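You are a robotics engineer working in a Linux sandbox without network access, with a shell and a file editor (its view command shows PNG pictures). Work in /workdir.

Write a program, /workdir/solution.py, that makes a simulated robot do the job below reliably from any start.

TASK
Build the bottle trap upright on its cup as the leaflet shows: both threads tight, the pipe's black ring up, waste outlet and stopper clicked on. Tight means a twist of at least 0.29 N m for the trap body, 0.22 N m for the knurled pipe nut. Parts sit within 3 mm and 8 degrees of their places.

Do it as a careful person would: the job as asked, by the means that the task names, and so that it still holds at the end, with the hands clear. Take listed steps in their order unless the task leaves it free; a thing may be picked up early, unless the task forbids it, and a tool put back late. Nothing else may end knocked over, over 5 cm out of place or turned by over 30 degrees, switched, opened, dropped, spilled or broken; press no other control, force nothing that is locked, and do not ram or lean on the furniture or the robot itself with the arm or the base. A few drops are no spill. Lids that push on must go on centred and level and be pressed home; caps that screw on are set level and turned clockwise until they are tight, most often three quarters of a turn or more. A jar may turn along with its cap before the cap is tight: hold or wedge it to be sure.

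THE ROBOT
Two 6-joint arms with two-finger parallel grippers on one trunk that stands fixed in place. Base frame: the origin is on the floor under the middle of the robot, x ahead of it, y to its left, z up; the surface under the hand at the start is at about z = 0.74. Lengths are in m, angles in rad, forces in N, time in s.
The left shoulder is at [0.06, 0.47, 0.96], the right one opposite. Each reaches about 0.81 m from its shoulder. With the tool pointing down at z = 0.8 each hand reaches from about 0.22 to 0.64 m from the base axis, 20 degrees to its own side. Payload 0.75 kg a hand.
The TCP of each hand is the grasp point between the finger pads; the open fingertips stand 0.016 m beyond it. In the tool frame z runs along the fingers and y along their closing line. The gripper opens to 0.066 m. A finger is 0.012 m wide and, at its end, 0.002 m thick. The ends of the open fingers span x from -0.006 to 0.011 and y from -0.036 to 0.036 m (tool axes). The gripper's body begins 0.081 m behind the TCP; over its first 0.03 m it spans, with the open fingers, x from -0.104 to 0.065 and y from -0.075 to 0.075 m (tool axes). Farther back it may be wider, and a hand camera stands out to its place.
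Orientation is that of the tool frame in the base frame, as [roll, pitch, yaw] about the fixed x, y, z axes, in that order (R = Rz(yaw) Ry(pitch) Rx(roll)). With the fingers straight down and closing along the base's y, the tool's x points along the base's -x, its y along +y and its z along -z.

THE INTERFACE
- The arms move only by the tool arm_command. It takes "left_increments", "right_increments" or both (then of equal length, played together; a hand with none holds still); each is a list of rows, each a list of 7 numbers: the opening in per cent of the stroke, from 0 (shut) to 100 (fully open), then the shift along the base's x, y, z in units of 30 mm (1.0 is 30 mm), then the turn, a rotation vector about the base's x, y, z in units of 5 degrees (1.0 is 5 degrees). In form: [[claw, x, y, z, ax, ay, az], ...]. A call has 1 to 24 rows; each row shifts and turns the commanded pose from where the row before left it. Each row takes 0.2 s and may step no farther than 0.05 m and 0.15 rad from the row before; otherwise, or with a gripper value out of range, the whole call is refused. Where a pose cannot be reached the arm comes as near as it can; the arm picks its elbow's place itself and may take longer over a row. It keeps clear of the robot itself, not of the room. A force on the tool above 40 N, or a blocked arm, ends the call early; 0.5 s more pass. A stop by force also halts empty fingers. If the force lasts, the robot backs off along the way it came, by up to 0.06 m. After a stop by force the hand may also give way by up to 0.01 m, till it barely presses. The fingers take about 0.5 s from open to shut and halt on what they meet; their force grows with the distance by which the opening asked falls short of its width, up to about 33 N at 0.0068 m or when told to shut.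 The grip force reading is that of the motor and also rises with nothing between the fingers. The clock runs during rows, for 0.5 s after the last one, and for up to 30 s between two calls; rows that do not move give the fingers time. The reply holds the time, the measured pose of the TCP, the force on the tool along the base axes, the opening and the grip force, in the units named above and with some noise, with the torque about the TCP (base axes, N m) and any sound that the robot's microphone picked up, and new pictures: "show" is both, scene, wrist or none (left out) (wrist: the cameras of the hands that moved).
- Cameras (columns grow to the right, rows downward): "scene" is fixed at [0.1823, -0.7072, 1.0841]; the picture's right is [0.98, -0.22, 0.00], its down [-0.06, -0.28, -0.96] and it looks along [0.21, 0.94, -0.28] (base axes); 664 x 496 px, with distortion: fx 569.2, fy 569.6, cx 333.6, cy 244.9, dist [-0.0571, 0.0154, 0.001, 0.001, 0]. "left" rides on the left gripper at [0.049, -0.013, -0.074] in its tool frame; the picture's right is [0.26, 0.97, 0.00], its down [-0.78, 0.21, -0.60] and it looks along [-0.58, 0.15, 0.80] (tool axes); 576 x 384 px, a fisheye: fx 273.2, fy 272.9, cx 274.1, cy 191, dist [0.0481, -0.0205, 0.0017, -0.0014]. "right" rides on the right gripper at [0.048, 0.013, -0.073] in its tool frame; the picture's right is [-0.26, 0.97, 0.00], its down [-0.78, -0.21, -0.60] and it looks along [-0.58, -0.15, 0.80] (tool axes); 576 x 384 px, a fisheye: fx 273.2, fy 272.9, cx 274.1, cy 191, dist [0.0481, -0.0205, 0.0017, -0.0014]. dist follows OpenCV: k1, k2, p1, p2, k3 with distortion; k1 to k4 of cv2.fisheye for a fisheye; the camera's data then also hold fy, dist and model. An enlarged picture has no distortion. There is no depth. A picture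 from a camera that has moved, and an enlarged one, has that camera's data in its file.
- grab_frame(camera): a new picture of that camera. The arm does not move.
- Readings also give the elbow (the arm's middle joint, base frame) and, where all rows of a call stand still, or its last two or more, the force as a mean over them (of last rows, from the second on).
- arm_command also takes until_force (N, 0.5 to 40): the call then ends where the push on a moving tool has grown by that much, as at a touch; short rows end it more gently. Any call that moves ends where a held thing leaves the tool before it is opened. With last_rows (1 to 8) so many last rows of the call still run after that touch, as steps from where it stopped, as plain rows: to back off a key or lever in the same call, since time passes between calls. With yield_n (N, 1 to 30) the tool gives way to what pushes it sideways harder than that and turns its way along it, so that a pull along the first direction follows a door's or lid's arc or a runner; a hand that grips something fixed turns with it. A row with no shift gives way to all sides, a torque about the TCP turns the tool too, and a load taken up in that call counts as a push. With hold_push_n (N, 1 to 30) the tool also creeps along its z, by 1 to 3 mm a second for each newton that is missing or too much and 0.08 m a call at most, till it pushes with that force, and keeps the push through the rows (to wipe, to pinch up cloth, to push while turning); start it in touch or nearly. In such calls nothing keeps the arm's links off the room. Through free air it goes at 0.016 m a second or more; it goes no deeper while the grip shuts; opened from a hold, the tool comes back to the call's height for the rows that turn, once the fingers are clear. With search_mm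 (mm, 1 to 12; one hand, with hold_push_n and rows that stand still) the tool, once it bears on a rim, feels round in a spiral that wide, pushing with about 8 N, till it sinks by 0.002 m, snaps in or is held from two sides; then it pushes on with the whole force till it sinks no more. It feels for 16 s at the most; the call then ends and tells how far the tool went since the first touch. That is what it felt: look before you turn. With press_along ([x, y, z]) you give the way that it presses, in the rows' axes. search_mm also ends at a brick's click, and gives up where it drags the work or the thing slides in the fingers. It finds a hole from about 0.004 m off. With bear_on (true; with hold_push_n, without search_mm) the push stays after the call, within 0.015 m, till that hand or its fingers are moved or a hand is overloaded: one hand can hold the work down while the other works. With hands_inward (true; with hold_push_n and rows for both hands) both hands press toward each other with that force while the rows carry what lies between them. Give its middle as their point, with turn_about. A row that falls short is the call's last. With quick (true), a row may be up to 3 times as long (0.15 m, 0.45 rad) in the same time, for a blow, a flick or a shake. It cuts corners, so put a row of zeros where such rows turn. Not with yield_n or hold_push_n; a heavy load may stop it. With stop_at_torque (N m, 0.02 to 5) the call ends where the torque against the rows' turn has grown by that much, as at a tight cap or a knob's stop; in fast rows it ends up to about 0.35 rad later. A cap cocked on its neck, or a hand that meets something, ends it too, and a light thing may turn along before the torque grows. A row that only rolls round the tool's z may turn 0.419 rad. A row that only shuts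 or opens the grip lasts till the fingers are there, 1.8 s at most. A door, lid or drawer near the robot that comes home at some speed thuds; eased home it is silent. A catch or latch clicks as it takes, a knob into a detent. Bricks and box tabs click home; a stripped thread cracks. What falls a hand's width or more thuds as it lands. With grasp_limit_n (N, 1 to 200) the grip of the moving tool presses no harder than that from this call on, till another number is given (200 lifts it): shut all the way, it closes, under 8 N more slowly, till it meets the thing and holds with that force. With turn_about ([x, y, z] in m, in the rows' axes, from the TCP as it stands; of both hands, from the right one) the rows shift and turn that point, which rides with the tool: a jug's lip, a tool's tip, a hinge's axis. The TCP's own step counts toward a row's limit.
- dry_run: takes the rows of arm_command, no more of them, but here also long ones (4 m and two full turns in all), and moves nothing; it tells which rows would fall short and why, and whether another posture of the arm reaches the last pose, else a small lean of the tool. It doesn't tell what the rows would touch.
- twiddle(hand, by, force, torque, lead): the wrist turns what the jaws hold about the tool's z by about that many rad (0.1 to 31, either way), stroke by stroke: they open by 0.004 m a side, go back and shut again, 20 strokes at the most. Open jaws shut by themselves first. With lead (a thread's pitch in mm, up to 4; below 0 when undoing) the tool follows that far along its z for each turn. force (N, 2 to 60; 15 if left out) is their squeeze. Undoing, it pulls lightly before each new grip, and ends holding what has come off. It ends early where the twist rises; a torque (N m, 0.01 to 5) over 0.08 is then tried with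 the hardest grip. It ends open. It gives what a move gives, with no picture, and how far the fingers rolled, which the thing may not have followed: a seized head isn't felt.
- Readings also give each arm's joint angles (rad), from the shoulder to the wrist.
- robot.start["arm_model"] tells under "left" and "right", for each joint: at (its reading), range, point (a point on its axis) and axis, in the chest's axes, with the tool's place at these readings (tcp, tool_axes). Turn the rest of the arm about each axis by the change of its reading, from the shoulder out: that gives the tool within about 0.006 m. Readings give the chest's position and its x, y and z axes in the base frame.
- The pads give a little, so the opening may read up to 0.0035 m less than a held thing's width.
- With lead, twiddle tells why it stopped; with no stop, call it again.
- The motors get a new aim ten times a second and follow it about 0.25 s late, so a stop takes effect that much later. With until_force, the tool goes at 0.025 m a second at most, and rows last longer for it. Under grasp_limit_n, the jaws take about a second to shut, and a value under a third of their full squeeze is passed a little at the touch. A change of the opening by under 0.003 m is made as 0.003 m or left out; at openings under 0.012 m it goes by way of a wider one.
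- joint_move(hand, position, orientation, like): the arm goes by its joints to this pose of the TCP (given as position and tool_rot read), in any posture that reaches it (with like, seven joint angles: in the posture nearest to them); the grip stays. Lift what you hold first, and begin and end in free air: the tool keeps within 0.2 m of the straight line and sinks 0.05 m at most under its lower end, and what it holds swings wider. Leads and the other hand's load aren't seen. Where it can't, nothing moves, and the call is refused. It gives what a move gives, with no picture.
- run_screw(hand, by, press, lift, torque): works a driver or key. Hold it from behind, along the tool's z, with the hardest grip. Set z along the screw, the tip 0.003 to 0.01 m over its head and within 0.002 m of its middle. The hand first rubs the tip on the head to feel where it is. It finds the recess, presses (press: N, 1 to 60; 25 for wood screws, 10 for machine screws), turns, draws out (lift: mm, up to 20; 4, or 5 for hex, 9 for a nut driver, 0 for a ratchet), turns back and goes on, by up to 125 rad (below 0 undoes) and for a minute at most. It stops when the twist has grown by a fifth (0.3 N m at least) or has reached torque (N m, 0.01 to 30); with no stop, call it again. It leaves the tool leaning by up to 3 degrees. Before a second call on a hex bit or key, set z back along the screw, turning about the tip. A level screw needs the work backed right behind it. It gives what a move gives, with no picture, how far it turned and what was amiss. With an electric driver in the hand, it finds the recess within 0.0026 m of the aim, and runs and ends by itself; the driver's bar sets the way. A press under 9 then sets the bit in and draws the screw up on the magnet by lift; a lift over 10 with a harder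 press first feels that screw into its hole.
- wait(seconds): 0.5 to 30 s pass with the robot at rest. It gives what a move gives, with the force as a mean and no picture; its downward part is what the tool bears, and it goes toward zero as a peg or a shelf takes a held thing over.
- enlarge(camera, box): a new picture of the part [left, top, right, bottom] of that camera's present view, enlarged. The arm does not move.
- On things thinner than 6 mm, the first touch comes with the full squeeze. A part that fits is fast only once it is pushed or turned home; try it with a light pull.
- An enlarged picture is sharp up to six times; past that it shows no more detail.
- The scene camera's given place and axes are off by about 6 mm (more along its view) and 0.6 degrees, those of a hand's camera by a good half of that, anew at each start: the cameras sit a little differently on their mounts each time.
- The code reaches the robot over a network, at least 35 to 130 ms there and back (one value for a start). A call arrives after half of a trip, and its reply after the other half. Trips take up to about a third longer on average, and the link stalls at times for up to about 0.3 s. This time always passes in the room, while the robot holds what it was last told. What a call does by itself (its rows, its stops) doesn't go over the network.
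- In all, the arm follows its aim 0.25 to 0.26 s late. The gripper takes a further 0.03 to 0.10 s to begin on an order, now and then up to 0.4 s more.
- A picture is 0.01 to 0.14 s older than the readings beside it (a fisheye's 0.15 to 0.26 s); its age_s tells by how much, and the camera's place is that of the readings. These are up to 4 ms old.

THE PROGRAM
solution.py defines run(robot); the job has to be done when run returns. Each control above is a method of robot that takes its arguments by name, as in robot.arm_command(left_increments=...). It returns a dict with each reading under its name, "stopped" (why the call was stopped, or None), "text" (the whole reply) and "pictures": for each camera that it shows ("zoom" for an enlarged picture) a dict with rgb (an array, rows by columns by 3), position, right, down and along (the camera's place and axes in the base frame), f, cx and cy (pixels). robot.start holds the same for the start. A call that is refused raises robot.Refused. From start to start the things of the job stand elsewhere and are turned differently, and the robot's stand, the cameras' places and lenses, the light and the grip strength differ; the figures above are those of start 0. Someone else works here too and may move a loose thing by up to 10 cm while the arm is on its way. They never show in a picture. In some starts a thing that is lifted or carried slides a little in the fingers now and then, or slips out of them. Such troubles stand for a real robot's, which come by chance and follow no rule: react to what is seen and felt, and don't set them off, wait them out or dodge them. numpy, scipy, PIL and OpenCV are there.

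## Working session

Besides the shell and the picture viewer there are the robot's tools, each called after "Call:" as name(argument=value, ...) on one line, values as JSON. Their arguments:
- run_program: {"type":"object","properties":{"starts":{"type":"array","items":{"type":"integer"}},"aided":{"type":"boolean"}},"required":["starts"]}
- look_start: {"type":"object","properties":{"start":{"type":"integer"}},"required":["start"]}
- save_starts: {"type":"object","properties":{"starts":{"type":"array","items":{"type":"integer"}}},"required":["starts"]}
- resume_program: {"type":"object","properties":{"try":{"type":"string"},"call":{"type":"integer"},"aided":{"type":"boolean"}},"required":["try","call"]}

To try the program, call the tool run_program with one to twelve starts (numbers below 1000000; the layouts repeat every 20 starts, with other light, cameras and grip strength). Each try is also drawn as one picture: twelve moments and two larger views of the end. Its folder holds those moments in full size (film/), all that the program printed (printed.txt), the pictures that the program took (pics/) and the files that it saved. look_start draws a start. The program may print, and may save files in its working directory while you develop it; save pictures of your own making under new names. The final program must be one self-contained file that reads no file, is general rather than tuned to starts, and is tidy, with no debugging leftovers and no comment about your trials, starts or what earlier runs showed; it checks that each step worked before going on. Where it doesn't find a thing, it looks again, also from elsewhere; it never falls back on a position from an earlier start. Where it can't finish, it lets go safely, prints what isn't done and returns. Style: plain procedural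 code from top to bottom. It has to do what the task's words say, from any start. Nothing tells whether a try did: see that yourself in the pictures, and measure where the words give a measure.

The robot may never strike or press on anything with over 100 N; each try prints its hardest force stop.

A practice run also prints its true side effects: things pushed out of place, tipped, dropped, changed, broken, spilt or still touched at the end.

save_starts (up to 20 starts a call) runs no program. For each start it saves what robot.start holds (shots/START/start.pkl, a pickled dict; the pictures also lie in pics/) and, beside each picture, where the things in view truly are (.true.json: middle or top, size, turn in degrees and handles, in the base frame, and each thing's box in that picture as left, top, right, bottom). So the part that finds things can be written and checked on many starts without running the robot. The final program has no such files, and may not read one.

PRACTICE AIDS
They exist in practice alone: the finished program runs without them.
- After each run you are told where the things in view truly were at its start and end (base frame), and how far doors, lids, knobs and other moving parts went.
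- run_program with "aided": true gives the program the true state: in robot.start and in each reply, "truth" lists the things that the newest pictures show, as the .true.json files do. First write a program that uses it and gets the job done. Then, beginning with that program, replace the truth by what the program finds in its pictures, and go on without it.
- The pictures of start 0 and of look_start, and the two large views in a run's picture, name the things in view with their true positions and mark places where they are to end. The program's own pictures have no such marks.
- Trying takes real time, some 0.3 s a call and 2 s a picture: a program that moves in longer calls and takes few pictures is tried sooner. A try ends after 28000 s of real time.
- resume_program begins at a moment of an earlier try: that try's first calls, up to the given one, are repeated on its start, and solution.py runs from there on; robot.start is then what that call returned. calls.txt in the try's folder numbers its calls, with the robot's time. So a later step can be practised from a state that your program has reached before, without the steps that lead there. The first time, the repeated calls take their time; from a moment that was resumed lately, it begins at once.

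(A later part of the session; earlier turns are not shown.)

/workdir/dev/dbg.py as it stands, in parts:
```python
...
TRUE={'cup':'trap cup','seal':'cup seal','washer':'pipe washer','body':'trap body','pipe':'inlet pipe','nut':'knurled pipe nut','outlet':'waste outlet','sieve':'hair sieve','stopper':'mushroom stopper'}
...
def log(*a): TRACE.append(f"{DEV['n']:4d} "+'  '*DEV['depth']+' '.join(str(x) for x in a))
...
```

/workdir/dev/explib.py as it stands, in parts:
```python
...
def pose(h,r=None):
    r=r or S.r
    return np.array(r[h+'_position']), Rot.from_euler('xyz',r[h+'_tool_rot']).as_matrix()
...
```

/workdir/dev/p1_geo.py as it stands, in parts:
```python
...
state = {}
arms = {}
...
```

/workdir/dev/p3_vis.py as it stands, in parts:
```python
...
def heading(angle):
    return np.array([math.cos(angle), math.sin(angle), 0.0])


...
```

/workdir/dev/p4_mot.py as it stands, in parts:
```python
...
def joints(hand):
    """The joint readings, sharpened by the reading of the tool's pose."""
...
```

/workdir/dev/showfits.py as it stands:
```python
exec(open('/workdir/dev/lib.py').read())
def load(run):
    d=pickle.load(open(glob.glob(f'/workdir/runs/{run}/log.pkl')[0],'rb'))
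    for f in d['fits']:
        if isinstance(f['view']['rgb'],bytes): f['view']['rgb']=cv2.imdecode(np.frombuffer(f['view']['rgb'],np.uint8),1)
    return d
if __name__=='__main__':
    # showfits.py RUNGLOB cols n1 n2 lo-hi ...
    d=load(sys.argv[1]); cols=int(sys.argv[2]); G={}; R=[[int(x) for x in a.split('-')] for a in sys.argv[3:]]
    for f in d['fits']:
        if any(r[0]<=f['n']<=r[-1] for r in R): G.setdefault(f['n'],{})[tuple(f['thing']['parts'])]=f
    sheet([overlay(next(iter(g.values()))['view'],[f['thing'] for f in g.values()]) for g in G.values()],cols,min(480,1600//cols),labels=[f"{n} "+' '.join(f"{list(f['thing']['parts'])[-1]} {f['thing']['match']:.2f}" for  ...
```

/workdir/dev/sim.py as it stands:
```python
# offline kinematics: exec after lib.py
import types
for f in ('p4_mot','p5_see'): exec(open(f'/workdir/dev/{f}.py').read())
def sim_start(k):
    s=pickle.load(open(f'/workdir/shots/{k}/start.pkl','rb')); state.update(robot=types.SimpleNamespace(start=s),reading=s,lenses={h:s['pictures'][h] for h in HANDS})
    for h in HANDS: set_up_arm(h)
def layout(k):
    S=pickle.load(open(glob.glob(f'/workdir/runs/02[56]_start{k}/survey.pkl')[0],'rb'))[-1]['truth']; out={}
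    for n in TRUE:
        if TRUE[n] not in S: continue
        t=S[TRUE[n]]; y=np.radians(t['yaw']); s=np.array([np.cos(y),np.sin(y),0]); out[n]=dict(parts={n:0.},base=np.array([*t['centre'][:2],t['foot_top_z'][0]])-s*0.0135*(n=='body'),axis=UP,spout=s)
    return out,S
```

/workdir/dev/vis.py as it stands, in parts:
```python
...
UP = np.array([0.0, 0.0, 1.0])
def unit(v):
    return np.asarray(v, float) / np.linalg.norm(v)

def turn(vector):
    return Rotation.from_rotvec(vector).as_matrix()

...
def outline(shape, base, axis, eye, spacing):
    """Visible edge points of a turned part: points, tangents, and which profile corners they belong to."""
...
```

```bash
cd /workdir && cat > dev/x4.py <<'E'
exec(open('/workdir/dev/lib.py').read()); exec(open('/workdir/dev/sim.py').read())
L,S=layout(11)
for n,t in S.items(): print(n,{k:v for k,v in t.items() if k in('centre','size','yaw','tilt','foot_top_z')})
sim_start(0)
print(np.degrees(arms['right']['range']), arms['right']['points'])
E
python3 dev/x4.py; cat dev/s1.py | head -50; cat dev/sheet.py
```

```text
trap cup {'centre': [0.405, 0.213, 0.77], 'size': [0.053, 0.053, 0.06], 'yaw': -73.0, 'tilt': 0, 'foot_top_z': [0.74, 0.8]}
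cup seal {'centre': [0.304, 0.437, 0.755], 'size': [0.053, 0.053, 0.005], 'yaw': -97.0, 'tilt': 0, 'foot_top_z': [0.753, 0.758]}
inlet pipe {'centre': [0.463, 0.02, 0.795], 'size': [0.031, 0.031, 0.1], 'yaw': -111.0, 'tilt': 0, 'foot_top_z': [0.745, 0.845]}
pipe washer {'centre': [0.362, 0.511, 0.756], 'size': [0.039, 0.039, 0.006], 'yaw': -97.0, 'tilt': 0, 'foot_top_z': [0.753, 0.759]}
hair sieve {'centre': [0.383, 0.049, 0.762], 'size': [0.031, 0.031, 0.034], 'yaw': -111.0, 'tilt': 0, 'foot_top_z': [0.745, 0.779]}
trap body {'centre': [0.468, 0.469, 0.783], 'size': [0.083, 0.054, 0.076], 'yaw': -97.0, 'tilt': 0, 'foot_top_z': [0.745, 0.821]}
knurled pipe nut {'centre': [0.304, 0.079, 0.755], 'size': [0.049, 0.049, 0.02], 'yaw': -111.0, 'tilt': 0, 'foot_top_z': [0.745, 0.765]}
waste outlet {'centre': [0.391, -0.044, 0.765], 'size': [0.056, 0.056, 0.04], 'yaw': -111.0, 'tilt': 0, 'foot_top_z': [0.745, 0.785]}
mushroom stopper {'centre': [0.302, -0.011, 0.755], 'size': [0.054, 0.054, 0.019], 'yaw': -111.0, 'tilt': 0, 'foot_top_z': [0.745, 0.764]}
brown trap tray {'centre': [0.393, 0.467, 0.746], 'size': [0.19, 0.28, 0.013], 'yaw': -97.0, 'tilt': 0, 'foot_top_z': [0.74, 0.753]}
bottle trap leaflet {'centre': [0.685, 0.179, 0.873], 'size': [0.42, 0.193, 0.265], 'yaw': -82.0, 'tilt': 0, 'foot_top_z': [0.74, 1.005]}
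brown waste tray {'centre': [0.364, 0.014, 0.745], 'size': [0.19, 0.28, 0.011], 'yaw': -111.0, 'tilt': 0, 'foot_top_z': [0.74, 0.751]}
[[-175.  175.]
 [-104.   70.]
 [   2.  178.]
 [-175.  175.]
 [-105.  126.]
 [-175.  175.]] [[ 0.06 -0.47  0.91]
 [ 0.06 -0.47  0.96]
 [ 0.13 -0.38  1.24]
 [ 0.26 -0.22  1.25]
 [ 0.32 -0.15  1.25]
 [ 0.32 -0.15  1.14]]
import json,glob,numpy as np,cv2,sys
sys.path.insert(0,'/workdir/dev'); from sheet import sheet
R=np.array([0.06,-0.47]);L=np.array([0.06,0.47]); ims=[]
for s in range(20):
    T={}
    for f in glob.glob(f'/workdir/shots/{s}/pics/*.true.json'):
        j=json.load(open(f)); 
        for t in (j if isinstance(j,list) else j.get('things',j.get('truth'))): T[t['name']]=t
    X,Y=np.meshgrid(np.arange(0.2,0.7,0.002),np.arange(-0.3,0.5,0.002),indexing='ij'); P=np.stack([X,Y],-1)
    def box(t):
        a=np.radians(t['yaw']); u=np.array([np.cos(a),np.sin(a)]); v=np.array([-u[1],u[0]]); d=P-t['centre'][:2]
        return np.hypot(np.maximum(abs(d@u)-t['size'][0]/2,0),np.maximum(abs(d@v)-t['size'][1]/2,0))
    tr=np.minimum(box(T['brown waste tray']),box(T.get('brown trap tray',T['brown waste tray']))); dr=np.linalg.norm(P-R,axis=-1); dl=np.linalg.norm(P-L,axis=-1)
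    out=(P-R)/dr[...,None]; clear=np.ones(X.shape)
    for n,r,hh in (('knurled pipe nut',.025,.025),('hair sieve',.016,.039),('inlet pipe',.016,.105),('waste outlet',.029,.045),('mushroom stopper',.027,.024)):
        if n not in T: print('   missing',n); continue
        d=np.array(T[n]['centre'][:2])-P; b=-(d*out).sum(-1); l=out[...,0]*d[...,1]-out[...,1]*d[...,0]
        if hh>0.06: c=np.hypot(np.maximum(np.maximum(b-0.2,-b),0),np.maximum(abs(l)-np.where(b<0.13,0.08,0.04),0))-r
        else: c=np.hypot(np.maximum(np.maximum(b-0.115,-b),0),np.maximum(abs(l)-np.where(b<0.04,0.055,0.03),0))-r
        clear=np.minimum(clear,c)
    c=np.array(T['trap cup']['centre'][:2]); i=(np.linalg.norm(P-c,axis=-1)).argmin()
    line=f"{s:2d} cup {c} dr {dr.flat[i]:.3f} dl {dl.flat[i]:.3f} tray {tr.flat[i]:.3f} clear {clear.flat[i]:.3f} leaflet {box(T.get('bottle trap leaflet',T['trap cup'])).flat[i]:.3f}"
    for xm in (0.33,0.36):
        ok=(tr>0.038)&(dl<0.52)&(X>=xm)&(clear>0.015); k=np.where(ok,dr,9).argmin(); line+=f" | best {P.reshape(-1,2)[k].round(3)} dr {dr.flat[k]:.3f} dl {dl.flat[k]:.3f}"
    print(line)
import cv2, numpy as np, sys
def sheet(ims,cols,w,out='view/a.png',labels=None):
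    t=[]
    for k,i in enumerate(ims):
        if isinstance(i,str): i=cv2.imread(i)
        i=cv2.resize(i,(w,int(round(i.shape[0]*w/i.shape[1]))),interpolation=cv2.INTER_AREA if i.shape[1]>w else cv2.INTER_CUBIC)
        if labels: cv2.putText(i,str(labels[k]),(4,16),0,0.5,(0,0,0),3); cv2.putText(i,str(labels[k]),(4,16),0,0.5,(0,255,255),1)
        t.append(i)
    rows=[]
    for k in range(0,len(t),cols):
        h=max(i.shape[0] for i in t[k:k+cols]); r=np.zeros((h,w*cols,3),np.uint8)
        for j,i in enumerate(t[k:k+cols]): r[:i.shape[0],j*w:j*w+w]=i
        rows.append(r)
    cv2.imwrite(out,np.vstack(rows))
if __name__=='__main__':
    fs=sys.argv[3:]; sheet(fs,int(sys.argv[1]),int(sys.argv[2]),labels=[f.split('/')[-1][:-4] for f in fs])
```

View /workdir/runs/030_start11/film.png

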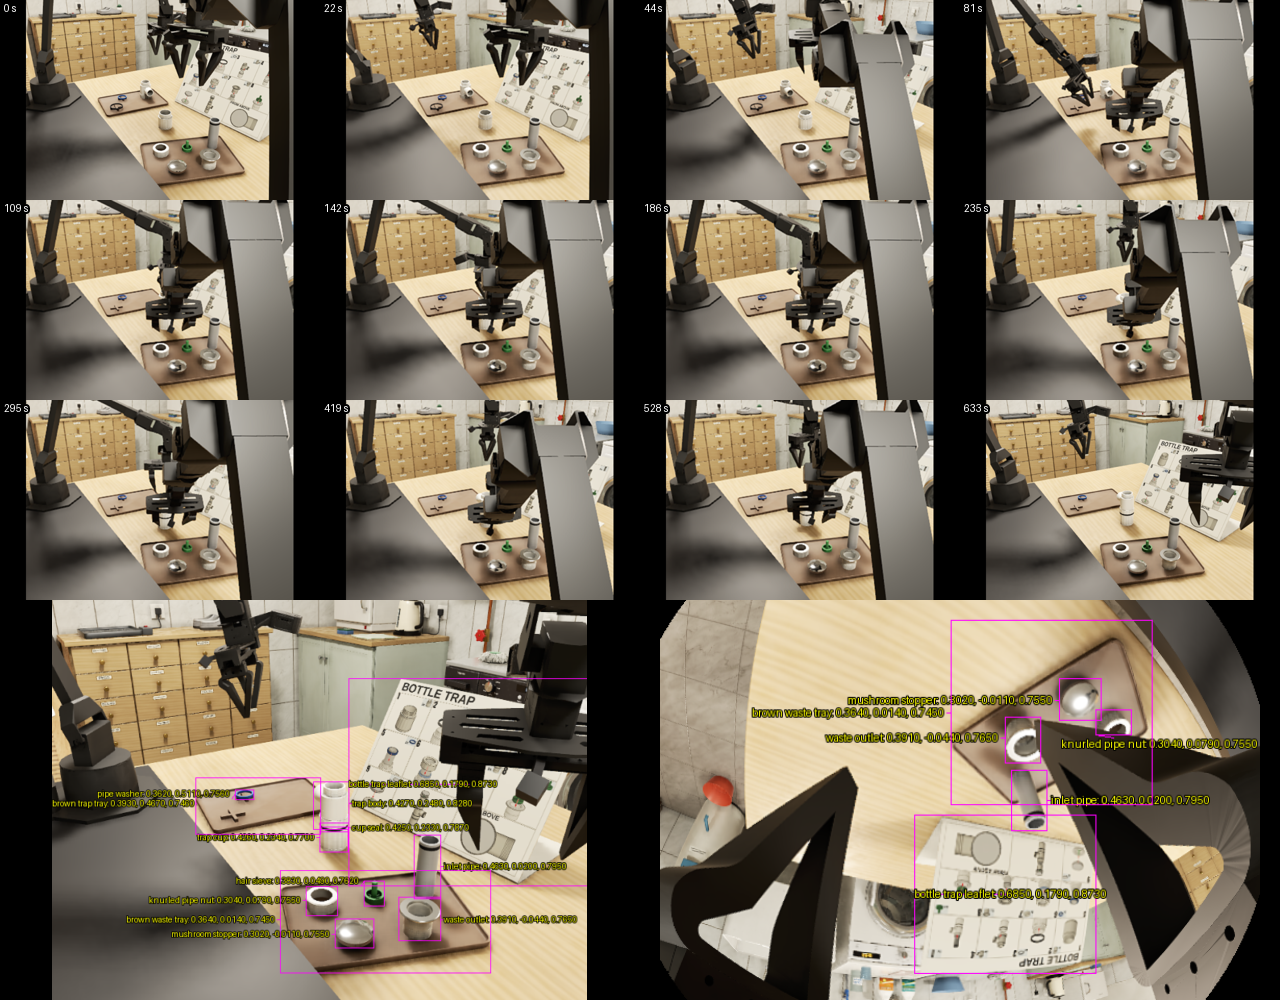

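```bash
cd /workdir && f(){ awk -v a=$2 -v b=$3 '$1>=a && $1<=b' runs/$1/trace.txt | grep -E "< gauge|->|EXC|grip " | sed -e 's/  */ /g' -e 's/ q \[.*F/ F/' | cut -c1-130; }; f 030_start0 262 308; echo; f 030_start4 266 311
```

```text
 263 left -> [410.6 368.3 795.3] rows 4 err [ 1. -0.7 -0.1] F [1.0, 0.0, -3.1]
 266 left -> [332.7 91. 946.9] rows 27 err [-2.1 1.7 -0. ] F [-4.2, 5.5, -1.5]
 268 < gauge ([ -1.4 0.1 188.3], {washer})
 269 left -> [335.4 91.6 931.7] rows 4 err [ 1. 0.4 -0.5] F [-0.6, 0.6, 0.7]
 270 left -> [335.4 90.9 931.3] rows 2 err [ 0.9 -0.2 -0.9] F [1.5, -2.5, -1.6]
 272 < gauge ([ 0.6 -0.9 173.2], {washer})
 273 left -> [336.4 91.3 927.8] rows 5 err [ 1.8 -0.3 0.3] F [0.3, -1.1, 1.6]
 275 < gauge ([ 2. 0.1 169.2], {washer})
 276 left -> [334.6 93.2 934.6] rows 2 err [-0. 1.7 1.9] F [1.5, -0.8, -2.5]
 277 left -> [335.8 91.4 934.8] rows 2 err [ 1.1 -0.1 2.2] F [-1.5, 3.4, 0.6]
 278 left -> [335.8 91.4 933.1] rows 2 err [ 1.1 -0. 0.4] F [0.1, 1.0, 0.8]
 280 < gauge ([ 1.3 0.6 174.3], {washer})
 281 left -> [335.8 91. 926.8] rows 6 err [ 1.3 0.3 -1. ] F [0.3, -0.5, 2.2]
 283 < gauge ([ 1.3 0.3 168.1], {washer})
 284 left -> [335. 90.8 932.1] rows 3 err [ 0.3 0. -0.7] F [-3.5, 4.2, -0.4]
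 286 < gauge ([ 0. -0.6 174.1], {washer})
 287 left -> [335.6 91.8 926.7] rows 6 err [ 0.9 0.6 -0.7] F [3.9, -5.3, 0.1]
 289 < gauge ([ 0.9 1.2 167.9], {washer})
 290 left -> [335.5 91.4 930.7] rows 3 err [ 0.8 0. -1.7] F [0.4, 0.2, -3.1]
 292 < gauge ([ 1. 0.8 172.3], {washer})
 293 left -> [335.1 89.4 927.9] rows 5 err [ 0.5 -0.9 0.6] F [0.3, -0.2, 0.8]
 295 < gauge ([ 0.2 -1.6 168.9], {washer})
 296 left -> [335.8 88.6 933.1] rows 2 err [ 1.2 -1.6 0.6] F [0.3, -0.1, -2.1]
 297 left -> [335.2 89.6 931. ] rows 2 err [ 0.6 -0.7 -1.5] F [4.7, -6.3, -0.2]
 299 < gauge ([ 0.5 -1.3 172.6], {washer})
 300 left -> [333.8 91. 926.5] rows 5 err [-0.8 -0.1 -1.1] F [0.2, -1.7, 2.1]
 302 < gauge ([ -0.7 -0.1 167.9], {washer})
 303 left -> [334.6 92.5 930.6] rows 3 err [-0.1 1.1 -1.7] F [-0.2, 0.1, -3.4]
 304 left -> [334.6 92.4 930.8] rows 2 err [-0.1 1. -1.5] F [0.4, 0.4, -1.5]
 305 left -> [334.7 92. 931.3] rows 2 err [-0. 0.6 -1. ] F [-0.9, -0.6, -0.9]
 307 < gauge ([ -0.3 0.8 173. ], {washer})
 308 left -> [335.7 91.8 928.3] rows 4 err [0.8 0.8 0.8] F [-0.3, 1.1, 1.6]
 308 EXC RuntimeError('the washer would not go on') 
 308 EXC RuntimeError('the washer would not go on') 

 267 right -> [487.3 -28.8 822.7] rows 4 err [-2. 0.5 -3.1] F [1.3, 0.2, -3.9]
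 269 right -> [321.4 74.9 939. ] rows 20 err [-0.5 -0.3 -0.3] F [-2.9, -4.6, -0.9]
 271 < gauge ([ 5.1 6. 144.4], {pipe})
 272 right -> [317.6 68.6 926. ] rows 4 err [ 1.3 -0.4 0.5] F [1.6, 5.4, -1.4]
 273 right -> [317.7 68.6 926.2] rows 2 err [ 1.4 -0.4 0.6] F [-0.6, -1.9, -1.8]
 274 right -> [315.6 69.2 925.6] rows 2 err [-0.7 0.1 0.1] F [-1.9, -3.4, 0.5]
 276 < gauge ([ -3.1 1. 131.2], {pipe})
 277 right -> [318.1 67.9 925.2] rows 2 err [-0.4 -0.2 -0.3] F [1.6, 3.1, -0.6]
 279 < gauge ([ 0.5 -0.5 130.5], {pipe})
 280 right -> [317.6 68.3 915.1] rows 7 err [ 0. -0.2 -0.1] F [0.7, 0.5, 2.0]
 282 < gauge ([ -0.9 1.5 125.2], {pipe})
 283 right -> [316.9 68.6 920.2] rows 3 err [-0.7 0.2 -1.1] F [1.1, 1.4, -3.6]
 285 < gauge ([ -5.4 -2.3 129.4], {pipe})
 286 right -> [321.5 71.7 922. ] rows 3 err [-0.5 0.8 0.2] F [-1.8, -4.8, 0.4]
 287 right -> [321.6 70.7 921.1] rows 2 err [-0.4 -0.2 -0.7] F [-1.2, -0.9, -0.8]
 289 < gauge ([ 0.7 0.2 129.8], {pipe})
 290 right -> [322.9 71.9 920.6] rows 7 err [2.2 1.5 8.9] F [0.8, -0.4, 7.4]
 292 < gauge ([ 4.4 3.4 125.7], {pipe})
 293 right -> [321. 70.5 921.6] rows 2 err [ 0.3 0.1 -0.7] F [1.2, 1.1, -3.0]
 295 < gauge ([ 1.8 -0. 126.6], {pipe})
 296 right -> [320. 70.5 925.7] rows 2 err [ 0.5 -0.1 -0.3] F [1.3, 2.1, -3.1]
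 298 < gauge ([ 1.9 1.6 131.9], {pipe})
 299 right -> [318.1 68.3 923.6] rows 2 err [-0.3 -0.7 -1.3] F [2.0, 5.1, -2.3]
 300 right -> [319. 69.3 925.9] rows 2 err [0.6 0.3 1.1] F [0.4, -1.0, -1.1]
 302 < gauge ([ 0.8 1.6 131.4], {pipe})
 303 right -> [317.5 67.9 925.8] rows 2 err [-0.8 0.3 0.2] F [2.3, 6.0, -1.7]
 304 right -> [317.6 68.1 926. ] rows 2 err [-0.7 0.5 0.4] F [1.4, 2.1, -0.2]
 305 right -> [317.4 67.2 925.1] rows 2 err [-0.9 -0.4 -0.4] F [-0.3, -0.9, -1.4]
 307 < gauge ([ -2.6 -0.5 131.4], {pipe})
 308 right -> [320.5 67.2 925.2] rows 2 err [ 0.8 -0.4 0.5] F [-0.5, -3.7, 0.5]
 310 < gauge ([ 1.5 -0.8 131. ], {pipe})
 311 right -> [318.6 68. 924.7] rows 2 err [-0.5 -0.1 -0.6] F [-1.8, -3.9, -0.3]
 311 EXC RuntimeError('the pipe would not go on') 
 311 EXC RuntimeError('the pipe would not go on') 
```

```bash
cd /workdir && awk '$1>=270 && $1<=299' runs/030_start4/trace.txt | grep -E "fit|< gauge" | sed -e 's/  */ /g' | cut -c1-170 ; python3 dev/showfits.py 030_start4 4 275-276 281-285 291-292
```

```text
 270 fit pipe base [323.3 78.6 883.6] moved [ 0.4 0.7 -0.7] axis [ 0. -0.2] m 0.92 [pipe [325. 80. 885.] yaw -74.0 tilt 0 @270]
 270 fit cup+body base [321.4 75.2 735.6] moved [-2.2 -3.2 -3. ] axis [-0.6 -0. ] m 0.55 sp 85/85.0 [cup [321. 73. 740.] yaw 95.0 tilt 0 @270]
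 271 fit pipe base [330.2 82. 881.7] moved [ 7.2 4.1 -2.6] axis [-1.5 1.9] m 0.85 [pipe [325. 81. 885.] yaw -74.0 tilt 0 @271]
 271 fit cup+body base [320.6 82.1 739.8] moved [-3. 3.7 1.2] axis [ 0.1 -0.3] m 0.89 [cup [321. 73. 740.] yaw 95.0 tilt 0 @271]
 271 < gauge ([ 5.1 6. 144.4], {pipe})
 275 fit pipe base [317.3 72.6 870.3] moved [-0.1 -0.1 0. ] axis [0.2 0.1] m 0.93 [pipe [319. 75. 871.] yaw -74.0 tilt 0 @275]
 275 fit cup+body base [318.3 68.9 741.3] moved [-5.2 -9.5 2.7] axis [-0.1 0. ] m 0.82 sp 85/85.0 [cup [321. 73. 740.] yaw 95.0 tilt 0 @275]
 276 fit pipe base [312.3 88.8 873.4] moved [-5. 16.1 3.1] axis [ 1.5 -0.7] m 0.64 [pipe [319. 75. 871.] yaw -74.0 tilt 0 @276]
 276 fit cup+body base [320.7 82. 739.8] moved [-2.8 3.6 1.2] axis [ 0.1 -0.3] m 0.86 [cup [321. 73. 740.] yaw 95.0 tilt 0 @276]
 276 < gauge ([ -3.1 1. 131.2], {pipe})
 278 fit pipe base [319.8 71.3 869.8] moved [-0. 0. 0.] axis [ 0.1 -0.1] m 0.96 [pipe [321. 74. 871.] yaw -74.0 tilt 0 @278]
 278 fit cup+body base [319.6 74.5 737. ] moved [-4. -3.9 -1.7] axis [ 0.3 -0.6] m 0.56 sp 84/85.0 [cup [321. 73. 740.] yaw 95.0 tilt 0 @278]
 279 fit pipe base [329.2 70.4 865.3] moved [ 9.3 -0.9 -4.5] axis [0. 1.6] m 0.68 [pipe [321. 74. 871.] yaw -74.0 tilt 0 @279]
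 279 fit cup+body base [320.8 81.9 739.8] moved [-2.7 3.4 1.1] axis [ 0.1 -0.3] m 0.85 [cup [321. 73. 740.] yaw 95.0 tilt 0 @279]
 279 < gauge ([ 0.5 -0.5 130.5], {pipe})
 281 fit pipe base [319.4 71.7 864.1] moved [-0.1 -0.1 4.3] axis [0.1 0.2] m 0.86 [pipe [320. 74. 860.] yaw -73.0 tilt 0 @281]
 281 fit cup+body base [323.7 72.1 735.5] moved [ 0.1 -6.4 -3.1] axis [-0.8 0.2] m 0.48 sp 82/85.0 [cup [321. 73. 740.] yaw 95.0 tilt 0 @281]
 282 fit pipe base [324.4 76.9 861.4] moved [5. 5.2 1.7] axis [ 0.7 -0.1] m 0.87 [pipe [320. 74. 860.] yaw -73.0 tilt 0 @282]
 282 fit cup+body base [320.8 82. 739.7] moved [-2.8 3.6 1.1] axis [ 0.1 -0.3] m 0.82 sp 87/85.0 [cup [321. 73. 740.] yaw 95.0 tilt 0 @282]
 282 < gauge ([ -0.9 1.5 125.2], {pipe})
 284 fit pipe base [318.5 72.1 865. ] moved [ 0. -0.1 -4.3] axis [0.3 0.1] m 0.92 [pipe [320. 75. 866.] yaw -73.0 tilt 0 @284]
 284 fit cup+body base [323.3 72.4 736.5] moved [-0.3 -6.1 -2.1] axis [-0.1 0.4] m 0.46 sp 88/85.0 [cup [321. 73. 740.] yaw 95.0 tilt 0 @284]
 285 fit pipe base [322.9 72.6 860.6] moved [ 4.5 0.4 -8.6] axis [0.7 0.6] m 0.31 [pipe [320. 75. 866.] yaw -73.0 tilt 0 @285]
 285 fit cup+body base [320.7 82. 739.8] moved [-2.8 3.5 1.2] axis [ 0.1 -0.3] m 0.84 [cup [321. 73. 740.] yaw 95.0 tilt 0 @285]
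 285 < gauge ([ -5.4 -2.3 129.4], {pipe})
 288 fit pipe base [323.3 74.1 865.8] moved [ 0. 0.1 -0.1] axis [0.1 0. ] m 0.95 [pipe [325. 76. 866.] yaw -73.0 tilt 0 @288]
 288 fit cup+body base [322.4 72.3 737.2] moved [-1.1 -6.1 -1.4] axis [-0.4 0. ] m 0.52 sp 82/85.0 [cup [321. 73. 740.] yaw 95.0 tilt 0 @288]
 289 fit pipe base [317.4 84.7 865.9] moved [-5.9 10.7 0.1] axis [ 0.7 -0.5] m 0.43 [pipe [325. 76. 866.] yaw -73.0 tilt 0 @289]
 289 fit cup+body base [320.7 82.1 740. ] moved [-2.9 3.7 1.4] axis [ 0.1 -0.3] m 0.78 [cup [321. 73. 740.] yaw 95.0 tilt 0 @289]
 289 < gauge ([ 0.7 0.2 129.8], {pipe})
 291 fit pipe base [325.6 76.4 865.4] moved [ 0.1 0.1 -0.1] axis [-0.9 -1. ] m 0.91 [pipe [325. 78. 866.] yaw -73.0 tilt 1 @291]
 291 fit cup+body base [320.9 72.3 741.5] moved [-2.6 -6.1 2.9] axis [-0.6 -0.7] m 0.60 [cup [321. 74. 740.] yaw 96.0 tilt 1 @291]
 292 fit pipe base [323.9 83.8 864.1] moved [-1.6 7.5 -1.3] axis [-1.2 -2.1] m 0.38 [pipe [326. 78. 866.] yaw -73.0 tilt 1 @292]
 292 fit cup+body base [320.8 82.4 740.4] moved [-2.8 3.9 1.7] axis [0.7 0.7] m 0.80 [cup [321. 74. 740.] yaw 96.0 tilt 1 @292]
 292 < gauge ([ 4.4 3.4 125.7], {pipe})
 294 fit pipe base [323.1 74. 866.3] moved [-0. -0. 0.] axis [-0.3 -0.1] m 0.95 [pipe [324. 76. 867.] yaw -73.0 tilt 0 @294]
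 294 fit cup+body base [319.8 76.6 735. ] moved [-3.8 -1.8 -3.6] axis [ 0.3 -0.3] m 0.51 sp 84/85.0 [cup [321. 73. 740.] yaw 96.0 tilt 0 @294]
 295 fit pipe base [316.1 86.3 866.5] moved [-7. 12.3 0.2] axis [ 1.6 -0.3] m 0.50 [pipe [324. 76. 867.] yaw -73.0 tilt 0 @295]
 295 fit cup+body base [320.8 81.9 739.9] moved [-2.8 3.5 1.3] axis [ 0. -0.3] m 0.79 [cup [321. 73. 740.] yaw 96.0 tilt 0 @295]
 295 < gauge ([ 1.8 -0. 126.6], {pipe})
 297 fit pipe base [322.1 74.1 870.4] moved [ 0. 0. -0.] axis [-0.3 -0.1] m 0.95 [pipe [323. 76. 871.] yaw -73.0 tilt 0 @297]
 297 fit cup+body base [321.7 70.1 738.1] moved [-1.8 -8.4 -0.5] axis [-0.7 0.5] m 0.57 sp 83/85.0 [cup [321. 73. 740.] yaw 96.0 tilt 0 @297]
 298 fit pipe base [340.5 60.9 862.5] moved [ 18.4 -13.1 -7.9] axis [-1.6 1. ] m 0.58 [pipe [323. 76. 872.] yaw -73.0 tilt 0 @298]
 298 fit cup+body base [320.7 82. 739.8] moved [-2.9 3.6 1.2] axis [ 0.1 -0.3] m 0.82 [cup [321. 73. 740.] yaw 96.0 tilt 0 @298]
 298 < gauge ([ 1.9 1.6 131.9], {pipe})
```

View /workdir/view/a.png

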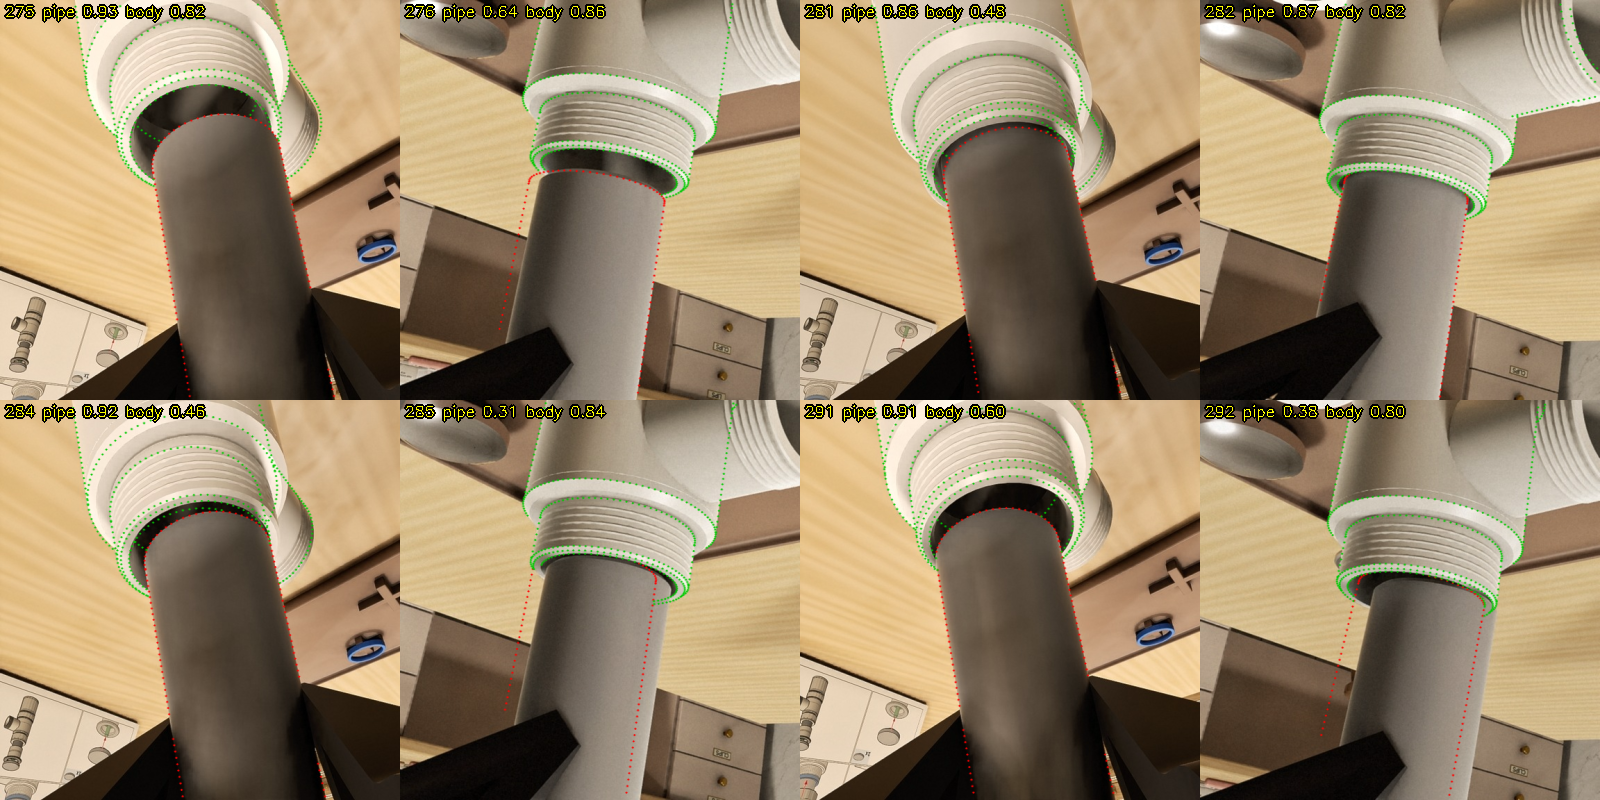

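```bash
cd /workdir && cat > dev/x5.py <<'E'
import sys,glob,re,numpy as np,pickle
np.set_printoptions(precision=0,suppress=True,linewidth=200)
for run in sorted(glob.glob(f'/workdir/runs/{sys.argv[1]}'),key=lambda s:int(s.split('start')[-1])):
    d=pickle.load(open(run+'/log.pkl','rb')); L={l['n']:l for l in d['log']}; out={'left':[],'right':[]}
    for f in d['fits']:
        t=f['thing']; l=L[f['n']]
        if next(iter(t['parts']))!='cup' or t['match']<0.6: continue
        T=[x for x in l['r'].get('truth',[]) if x['name']=='trap cup']
        if not T or T[0]['foot_top_z'][0]>0.741: continue
        e=(t['base']-np.r_[T[0]['centre'][:2],0.74])*1e3
        if np.linalg.norm(e)<40: out[l['kw']['camera']].append(np.r_[f['n'],e,np.degrees(t['axis'][:2])])
    s=run.split('/')[-1][4:]
    for h in out:
        a=np.array(out[h]); 
        if len(a): print(s,h[0],' | '.join(' '.join(f'{x:.0f}' for x in np.median(b[:,1:4],0)) if len(b:=a[(a[:,0]>=lo)&(a[:,0]<hi)]) else '-' for lo,hi in((30,70),(70,130),(130,230),(230,330),(330,430),(430,900))),' marks',len({x['mark'] for x in d['sightings']}),'of',len(d['sightings']))
E
python3 dev/x5.py '030*'
```

```text
start0 l -5 5 -1 | -5 4 -0 | -6 4 3 | -6 5 2 | -6 4 0 | -6 4 -1  marks 23 of 62
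start0 r 4 -2 -1 | -3 3 -0 | -4 3 -0 | -5 1 -0 | -7 -1 -0 | -5 2 -0  marks 23 of 62
start1 l 1 1 -1 | 1 1 -0 | 0 2 2 | -1 3 0 | -0 2 -0 | -1 3 -1  marks 29 of 65
start1 r 6 0 -3 | 6 3 0 | 6 4 -1 | 2 1 1 | 2 -0 0 | 3 3 -1  marks 29 of 65
start2 l -2 3 -1 | -4 2 0 | -6 1 4 | -5 4 1 | -6 0 0 | -4 3 -1  marks 23 of 61
start2 r 9 -5 -1 | -2 2 -0 | -2 3 -1 | -4 -0 0 | -5 -3 0 | -3 1 0  marks 23 of 61
start3 l -2 5 -1 | -2 5 -0 | -4 6 2 | -3 6 -0 | -3 7 -1 | -2 5 -2  marks 26 of 67
start3 r -3 7 -1 | 0 5 -1 | -1 5 -1 | -3 2 0 | -3 -0 0 | -2 4 -0  marks 26 of 67
start4 l 2 -0 -1 | 1 2 -1 | -0 -0 2 | -0 9 -0 | -0 7 -0 | 0 2 -2  marks 30 of 67
start4 r -3 3 -2 | 4 -2 -1 | 4 -2 -1 | -2 -4 1 | -1 -4 0 | -0 -3 -1  marks 30 of 67
start6 l -9 4 -1 | -10 3 -0 | -11 4 2 | -12 5 0 | -11 3 -1 | -  marks 18 of 54
start6 r -8 2 -2 | -9 3 -0 | -10 4 -1 | -13 1 1 | - | -  marks 18 of 54
start7 l 0 1 -0 | 1 1 1 | 0 3 4 | -3 6 0 | 1 4 0 | -0 2 -1  marks 24 of 63
start7 r 3 0 -1 | 0 0 0 | -1 1 -0 | -1 -2 1 | -2 -3 -0 | 0 -0 -0  marks 24 of 63
start9 l -2 0 -1 | -2 0 -1 | -4 1 3 | -3 4 -0 | -4 1 -1 | -2 2 -2  marks 25 of 61
start9 r 8 -7 0 | -5 0 0 | -5 1 0 | -4 -2 1 | -4 -3 -0 | -2 -0 0  marks 25 of 61
start10 l 3 -0 0 | 3 -0 1 | 3 0 3 | 0 1 1 | 3 -0 0 | 2 0 -1  marks 23 of 60
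start10 r -2 4 -1 | 2 -0 0 | 1 -1 1 | 0 -3 0 | 1 -2 0 | 2 -2 -0  marks 23 of 60
start11 l -1 -3 -1 | -0 -3 -0 | 1 -3 1 | 0 -4 2 | - | -  marks 18 of 42
start11 r 1 -3 -0 | 1 -4 0 | 0 -3 0 | -1 -5 -0 | -2 -6 -0 | -  marks 18 of 42
start13 l 9 -4 -1 | 10 -3 -1 | 8 -3 3 | 8 -3 0 | 8 -3 -1 | 8 -4 -1  marks 23 of 60
start13 r -0 4 -1 | 10 -2 -0 | 10 -2 -0 | 9 -4 -0 | 7 -7 -1 | 8 -4 -1  marks 23 of 60
```

```bash
cd /workdir && cat > dev/x6.py <<'E'
exec(open('/workdir/dev/lib.py').read()); exec(open('/workdir/dev/sim.py').read())
from scipy.optimize import least_squares
def tb(t,n):
    y=np.radians(t['yaw']); return np.array([*t['centre'][:2],t['foot_top_z'][0]])-heading(y)*0.0135*(n=='body')
res={}
for run in sorted(glob.glob(f'/workdir/runs/{sys.argv[1]}'),key=lambda s:int(s.split('start')[-1])):
    d=pickle.load(open(run+'/log.pkl','rb')); L={l['n']:l for l in d['log']}; arms.update(d['arms']); O={'left':[],'right':[]}; last=None; R={}
    for l in d['log']:
        if 'left_position' in l['r']: last=l['r']
        R[l['n']]=last
    for f in d['fits']:
        t=f['thing']; l=L[f['n']]; n=next(iter(t['parts'])); h=l['kw'].get('camera')
        if t['match']<0.7 or h is None: continue
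        T=[x for x in l['r'].get('truth',[]) if x['name']==TRUE[n]]
        if not T or T[0]['tilt']>1: continue
        true=tb(T[0],n)
        if np.linalg.norm(true-t['base'])>0.06: continue
        state['reading']=R[f['n']]; v=f['view']
        pts,_=outline({**v,'rgb':np.zeros((576,576,3))},t,0.002,f['others'])
        if len(pts)<10: continue
        z=(pts.mean(0)-t['base'])@t['axis']
        O[h].append(dict(q=joints(h),p=v['axes'].T@(t['base']+z*t['axis']-v['at']),a=v['axes'].T@t['axis'],true=true+UP*z,name=n+('+'+list(t['parts'])[-1] if len(t['parts'])>1 else ''),n=f['n'],z=z))
    for h in O:
        def err(x,o):
            arms[h]['offset']=x[:6]; arms[h]['shift']=x[6:9]; at,tool,_=pose(h,o['q']); C=tool@arms[h]['eye_axes']@turn(x[9:12]); eye=at+tool@(arms[h]['eye']+x[12:15])
            ray=unit(C@o['p']); e=eye+C@o['p']-o['true']; return e,ray,(C@o['a'])[:2]
        def f(x):
            r=[]
            for o in O[h]:
                e,ray,a=err(x,o); r+=[*((e-0.8*ray*(ray@e))/0.0007),*(a/0.02)]
            return np.r_[r,x/np.array([0.05]*6+[0.004]*3+[0.008]*3+[0.0005]*3)]
        est=np.r_[arms[h]['offset'],arms[h]['shift']]
        x=least_squares(f,np.r_[est,np.zeros(6)],loss='soft_l1',max_nfev=8,x_scale=[0.01]*6+[0.002]*3+[0.01]*3+[0.001]*3).x
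        E=[err(x,o) for o in O[h]]
        print(run.split('_')[-1],h,len(E),'off',np.degrees(x[:6]).round(1),'sh',(x[6:9]*1e3).round(1),'cam',np.degrees(x[9:12]).round(1),'| est',np.degrees(est[:6]).round(1),'rms across %.1f'%(1e3*np.median([np.linalg.norm(e-r*(r@e)) for e,r,a in E])))
        for o,(e,r,a) in zip(O[h],E): res.setdefault((o['name'],h,int(np.degrees(np.arcsin(-r[2]))//25)*25),[]).append([e@r*1e3,np.linalg.norm(o['p'])*1e3,np.degrees(a@unit(r[:2])),o['z']*1e3])
for k in sorted(res):
    a=np.array(res[k])
    if len(a)>3: print(k,len(a),'along %.1f +-%.1f dist %.0f tilt %.1f z %.0f'%(np.median(a[:,0]),1.5*np.median(abs(a[:,0]-np.median(a[:,0]))),*np.median(a[:,1:],0)))
E
time python3 dev/x6.py '030_start[0-4]'
```

```text
start0 left 82 off [ 1.2 -0.1  0.1 -3.5  1.4  1. ] sh [ 6.3 -0.9 -1.2] cam [0.5 0.  0.1] | est [ 0.9  0.1  0.2 -3.3  1.7  0.9] rms across 0.4
start0 right 128 off [ 1.  -0.2  0.  -3.3 -0.8 -5.1] sh [-2.3  1.8 -2.4] cam [0.1 0.  0.1] | est [ 1.7  0.1  0.3 -3.2 -1.  -4.8] rms across 0.5
start1 left 78 off [ 0.4  0.  -0.1 -1.7 -0.1 -0.3] sh [-0.4 -1.1 -0.7] cam [ 0.2 -0.   0.1] | est [ 0.4  0.3 -0.1 -1.6  0.1 -0.2] rms across 0.4
start1 right 116 off [ 0.1 -0.5  0.2 -0.8 -2.8  2.6] sh [-10.3   1.3  -2.6] cam [0.1 0.  0.5] | est [ 0.8 -0.1 -0.2 -0.4 -2.6  3.1] rms across 0.6
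start2 left 94 off [ 0.6  0.   0.2 -2.   0.7 -0.6] sh [ 4.7 -2.1  0.3] cam [ 0.2 -0.1 -0.3] | est [ 0.4 -0.   0.3 -1.7  0.9 -0.4] rms across 0.4
start2 right 128 off [ 1.6  0.2  0.1 -4.4 -2.6 -0.4] sh [-3.9 -0.1 -0.9] cam [ 1.  -0.2 -0.2] | est [ 2.2  0.4  0.  -4.4 -1.5 -0.3] rms across 0.5
start3 left 74 off [ 0.  -0.2  0.4 -0.5  1.   1.9] sh [ 6.2 -0.5  1.2] cam [ 0.8 -0.3 -0.1] | est [-0.6  0.1  0.3  0.   1.6  1.8] rms across 0.4
start3 right 113 off [-1.  -0.4 -0.2  3.4 -1.5  1.8] sh [-6.8 -2.7 -2. ] cam [ 0.5 -0.1  0.2] | est [-0.2 -0.2  0.3  3.5 -1.5  2.2] rms across 0.4
start4 left 105 off [-0.5 -0.  -0.5  0.8 -0.4 -0.1] sh [-4.6 -1.   0.3] cam [ 0.2 -0.2 -0.8] | est [-0.3  0.   0.2  1.7 -0.8  0.3] rms across 0.5
start4 right 122 off [-0.4 -0.6 -0.5  1.1  2.6  0.7] sh [ 2.9  0.4 -4.2] cam [-0.3  0.1  0.7] | est [-0.9 -0.4  0.2  1.5  1.5  1.5] rms across 0.7
('body', 'left', 25) 5 along -7.5 +-0.9 dist 410 tilt -0.2 z 51
('body', 'left', 50) 7 along -1.6 +-1.2 dist 148 tilt -0.2 z 55
('body', 'right', 0) 17 along -2.7 +-0.6 dist 255 tilt 0.6 z 28
('cup', 'left', 25) 15 along 1.5 +-0.5 dist 236 tilt -0.0 z 45
('cup', 'left', 50) 48 along 0.7 +-0.3 dist 125 tilt -0.0 z 44
('cup', 'left', 75) 5 along 1.1 +-0.5 dist 209 tilt 0.0 z 46
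('cup', 'right', 0) 35 along 2.0 +-0.8 dist 272 tilt -0.2 z 48
('cup', 'right', 25) 4 along 0.8 +-1.2 dist 382 tilt -0.3 z 45
('cup+body', 'left', 0) 42 along -4.1 +-0.4 dist 218 tilt 0.0 z 116
('cup+body', 'right', 0) 8 along -4.6 +-1.6 dist 258 tilt -0.2 z 113
('cup+body', 'right', 25) 16 along -2.2 +-0.5 dist 125 tilt -0.1 z 117
('cup+nut', 'left', 0) 17 along 0.7 +-1.1 dist 232 tilt -0.3 z 148
('cup+nut', 'left', 25) 4 along 1.0 +-0.4 dist 235 tilt -0.2 z 135
('cup+nut', 'right', 0) 8 along -0.0 +-0.7 dist 265 tilt -0.3 z 133
('cup+nut', 'right', 25) 17 along -0.5 +-0.4 dist 136 tilt -0.6 z 141
('cup+outlet', 'left', 0) 21 along -0.2 +-0.6 dist 222 tilt 0.1 z 185
('cup+outlet', 'left', 25) 5 along -0.0 +-0.4 dist 256 tilt -0.1 z 116
('cup+outlet', 'right', 0) 11 along 0.3 +-0.7 dist 271 tilt -0.1 z 114
('cup+outlet', 'right', 25) 20 along 0.1 +-0.5 dist 122 tilt -0.1 z 183
('cup+pipe', 'left', 0) 5 along -1.1 +-0.4 dist 229 tilt 0.6 z 144
('cup+pipe', 'left', 50) 10 along -2.0 +-0.1 dist 166 tilt -0.3 z 102
('cup+pipe', 'right', 0) 67 along -1.7 +-1.7 dist 266 tilt 0.2 z 141
('cup+seal', 'left', 25) 4 along 1.5 +-0.5 dist 232 tilt 0.1 z 45
('cup+seal', 'left', 75) 5 along -0.8 +-1.6 dist 199 tilt -0.2 z 44
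('cup+seal', 'right', 0) 16 along 1.2 +-1.2 dist 271 tilt -0.2 z 45
('cup+sieve', 'left', 0) 20 along 0.1 +-0.5 dist 221 tilt 0.1 z 191
('cup+sieve', 'left', 25) 4 along 0.6 +-0.9 dist 254 tilt -0.1 z 119
('cup+sieve', 'right', 0) 5 along 0.1 +-0.1 dist 268 tilt -0.0 z 190
('cup+sieve', 'right', 25) 20 along 0.2 +-0.6 dist 119 tilt -0.1 z 185
('cup+stopper', 'right', 25) 8 along 0.3 +-0.5 dist 294 tilt -0.3 z 124
('cup+washer', 'left', 0) 6 along 1.4 +-0.4 dist 222 tilt 0.3 z 162
('cup+washer', 'left', 25) 4 along -1.8 +-0.6 dist 241 tilt -0.7 z 114
('cup+washer', 'right', 25) 11 along -1.4 +-0.5 dist 122 tilt -0.2 z 143
('nut', 'left', 0) 18 along 0.7 +-1.1 dist 218 tilt -0.0 z 14
('nut', 'right', 0) 46 along 0.4 +-0.8 dist 259 tilt -0.2 z 14
('nut', 'right', 25) 26 along 0.3 +-0.5 dist 135 tilt -0.3 z 15
('nut', 'right', 50) 7 along -0.4 +-0.8 dist 369 tilt -0.4 z 15
('outlet', 'left', 0) 21 along -0.2 +-0.5 dist 215 tilt 0.1 z 31
('outlet', 'right', 0) 34 along 0.1 +-0.9 dist 104 tilt -0.1 z 33
('outlet', 'right', 25) 14 along 0.3 +-0.9 dist 308 tilt -0.0 z 33
('pipe', 'left', 0) 28 along 2.0 +-1.2 dist 217 tilt 0.2 z 15
('pipe', 'right', 0) 30 along 0.6 +-0.7 dist 126 tilt 0.4 z 66
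('pipe', 'right', 25) 43 along 0.7 +-0.7 dist 112 tilt -0.1 z 20
('seal', 'left', 25) 4 along -0.8 +-0.1 dist 228 tilt -0.3 z 3
('seal', 'left', 50) 25 along -0.6 +-0.8 dist 102 tilt 0.2 z 3
('seal', 'left', 75) 8 along -1.5 +-1.6 dist 208 tilt 1.5 z 3
('seal', 'right', 0) 12 along -1.3 +-0.5 dist 264 tilt -0.3 z 3
('sieve', 'left', 0) 18 along 2.0 +-1.3 dist 216 tilt 0.3 z 10
('sieve', 'right', 0) 25 along 0.9 +-0.8 dist 109 tilt 0.1 z 12
('sieve', 'right', 25) 23 along 1.5 +-1.1 dist 209 tilt 0.1 z 14
('stopper', 'left', 0) 6 along -0.2 +-1.3 dist 213 tilt -0.1 z 10
('stopper', 'right', 0) 26 along -0.7 +-1.2 dist 102 tilt -0.2 z 11
('stopper', 'right', 25) 8 along 0.4 +-0.7 dist 204 tilt -0.4 z 12
('stopper', 'right', 50) 8 along 0.4 +-0.4 dist 372 tilt -0.2 z 12
('washer', 'left', 25) 5 along -2.0 +-0.5 dist 232 tilt -0.1 z 4
('washer', 'left', 50) 51 along -1.2 +-0.7 dist 102 tilt 0.0 z 4
('washer', 'left', 75) 5 along -1.0 +-1.2 dist 205 tilt 0.7 z 4
('washer', 'right', 0) 31 along -2.4 +-0.6 dist 262 tilt 0.2 z 4
real	0m17.551s
user	0m19.143s
sys	0m0.159s
```

```bash
cd /workdir && cat dev/b1.py | head -60; cat dev/ds.py
```

```text
exec(open('/workdir/dev/lib.py').read())
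def setp():
    global SECTIONS,PROFILES,SPOUT_HEIGHT
    SECTIONS={k:eval(s,dict(p)) for k,(s,p) in SYM.items()}; PROFILES={k:np.array([c[:2] for c in v])/1e3 for k,v in SECTIONS.items()}; SPOUT_HEIGHT=SYM['spout'][1]['SH']/1e3
setp()
if __name__=='__main__':
    L6=pickle.load(open('runs/006_start0/log.pkl','rb')); EYE={}
    for l in L6:
        if l['tag']=='fingers' and l['name']=='enlarge' and l['kw']['box'][0]==150:
            h=l['kw']['camera']; e,m=find_mount(l['r']['pictures']['zoom'],*nominal(h),l['last'][h+'_finger_gap']); print(h,(e-nominal(h)[0])*1e3,m); EYE.setdefault(h,e)
    T={t['name']:t for t in json.load(open('shots/0/pics/000_scene.true.json'))['things']}; O=[]
    for run in ('007_start0','004_start0','006_start0'):
      for l in pickle.load(open(f'runs/{run}/log.pkl','rb')):
        n=(l['tag'] or '').replace('view ','').replace('roll ','')
        if l['name']!='enlarge' or n not in NAME or (run[2]=='4' and n=='trap cup'): continue
        h=l['kw']['camera']; pic=l['r']['pictures']['zoom']; t=T[n]
        v=make_view(pic,np.array(pic['position']),nearest_rotation(np.array([pic['right'],pic['down'],pic['along']]).T)) if h=='scene' else hand_view(pic,l['last'],h,EYE[h])
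        b0=np.array([*t['centre'][:2],t['foot_top_z'][0]]); y=np.radians(t['yaw'])
        ax=UP if h=='scene' else unit([0.01,0.06,1]) if h=='left' else unit([0.04,-0.02,1])
        th=fit(v,dict(parts={NAME[n]:0.},base=b0,axis=ax,spout=np.array([np.cos(y),np.sin(y),0])),span=0.02,depth=0.004 if h=='scene' else 0.012)
        print(run,n,h,(th['base']-b0)*1e3,np.degrees(th['axis'][:2]),round(th['match'],2)); O.append(dict(view=v,thing=th,name=NAME[n],cam=h,true=b0,last=l['last'],run=run))
    pickle.dump(O,open('/tmp/O.pkl','wb'))
exec(open('/workdir/dev/showfits.py').read().split("if __name__")[0])
def dataset(runs,pred):
    out=[]
    for r in runs:
        d=load(r); T={}; TT={}
        for l in d['log']:
            for t in l['r'].get('truth') or []: T[NAME.get(t['name'],t['name'])]={**t,'n':l['n']}
            TT[l['n']]=dict(T)
        seen=set()
        for f in d['fits']:
            if pred(f) and f['n'] not in seen:
                seen.add(f['n']); f['truth']=TT[f['n']]; f['run']=r; out.append(f)
    return out
def view_of(f): v=f['view']; return make_view(v,v['at'],v['axes'],v['fingers'])
```

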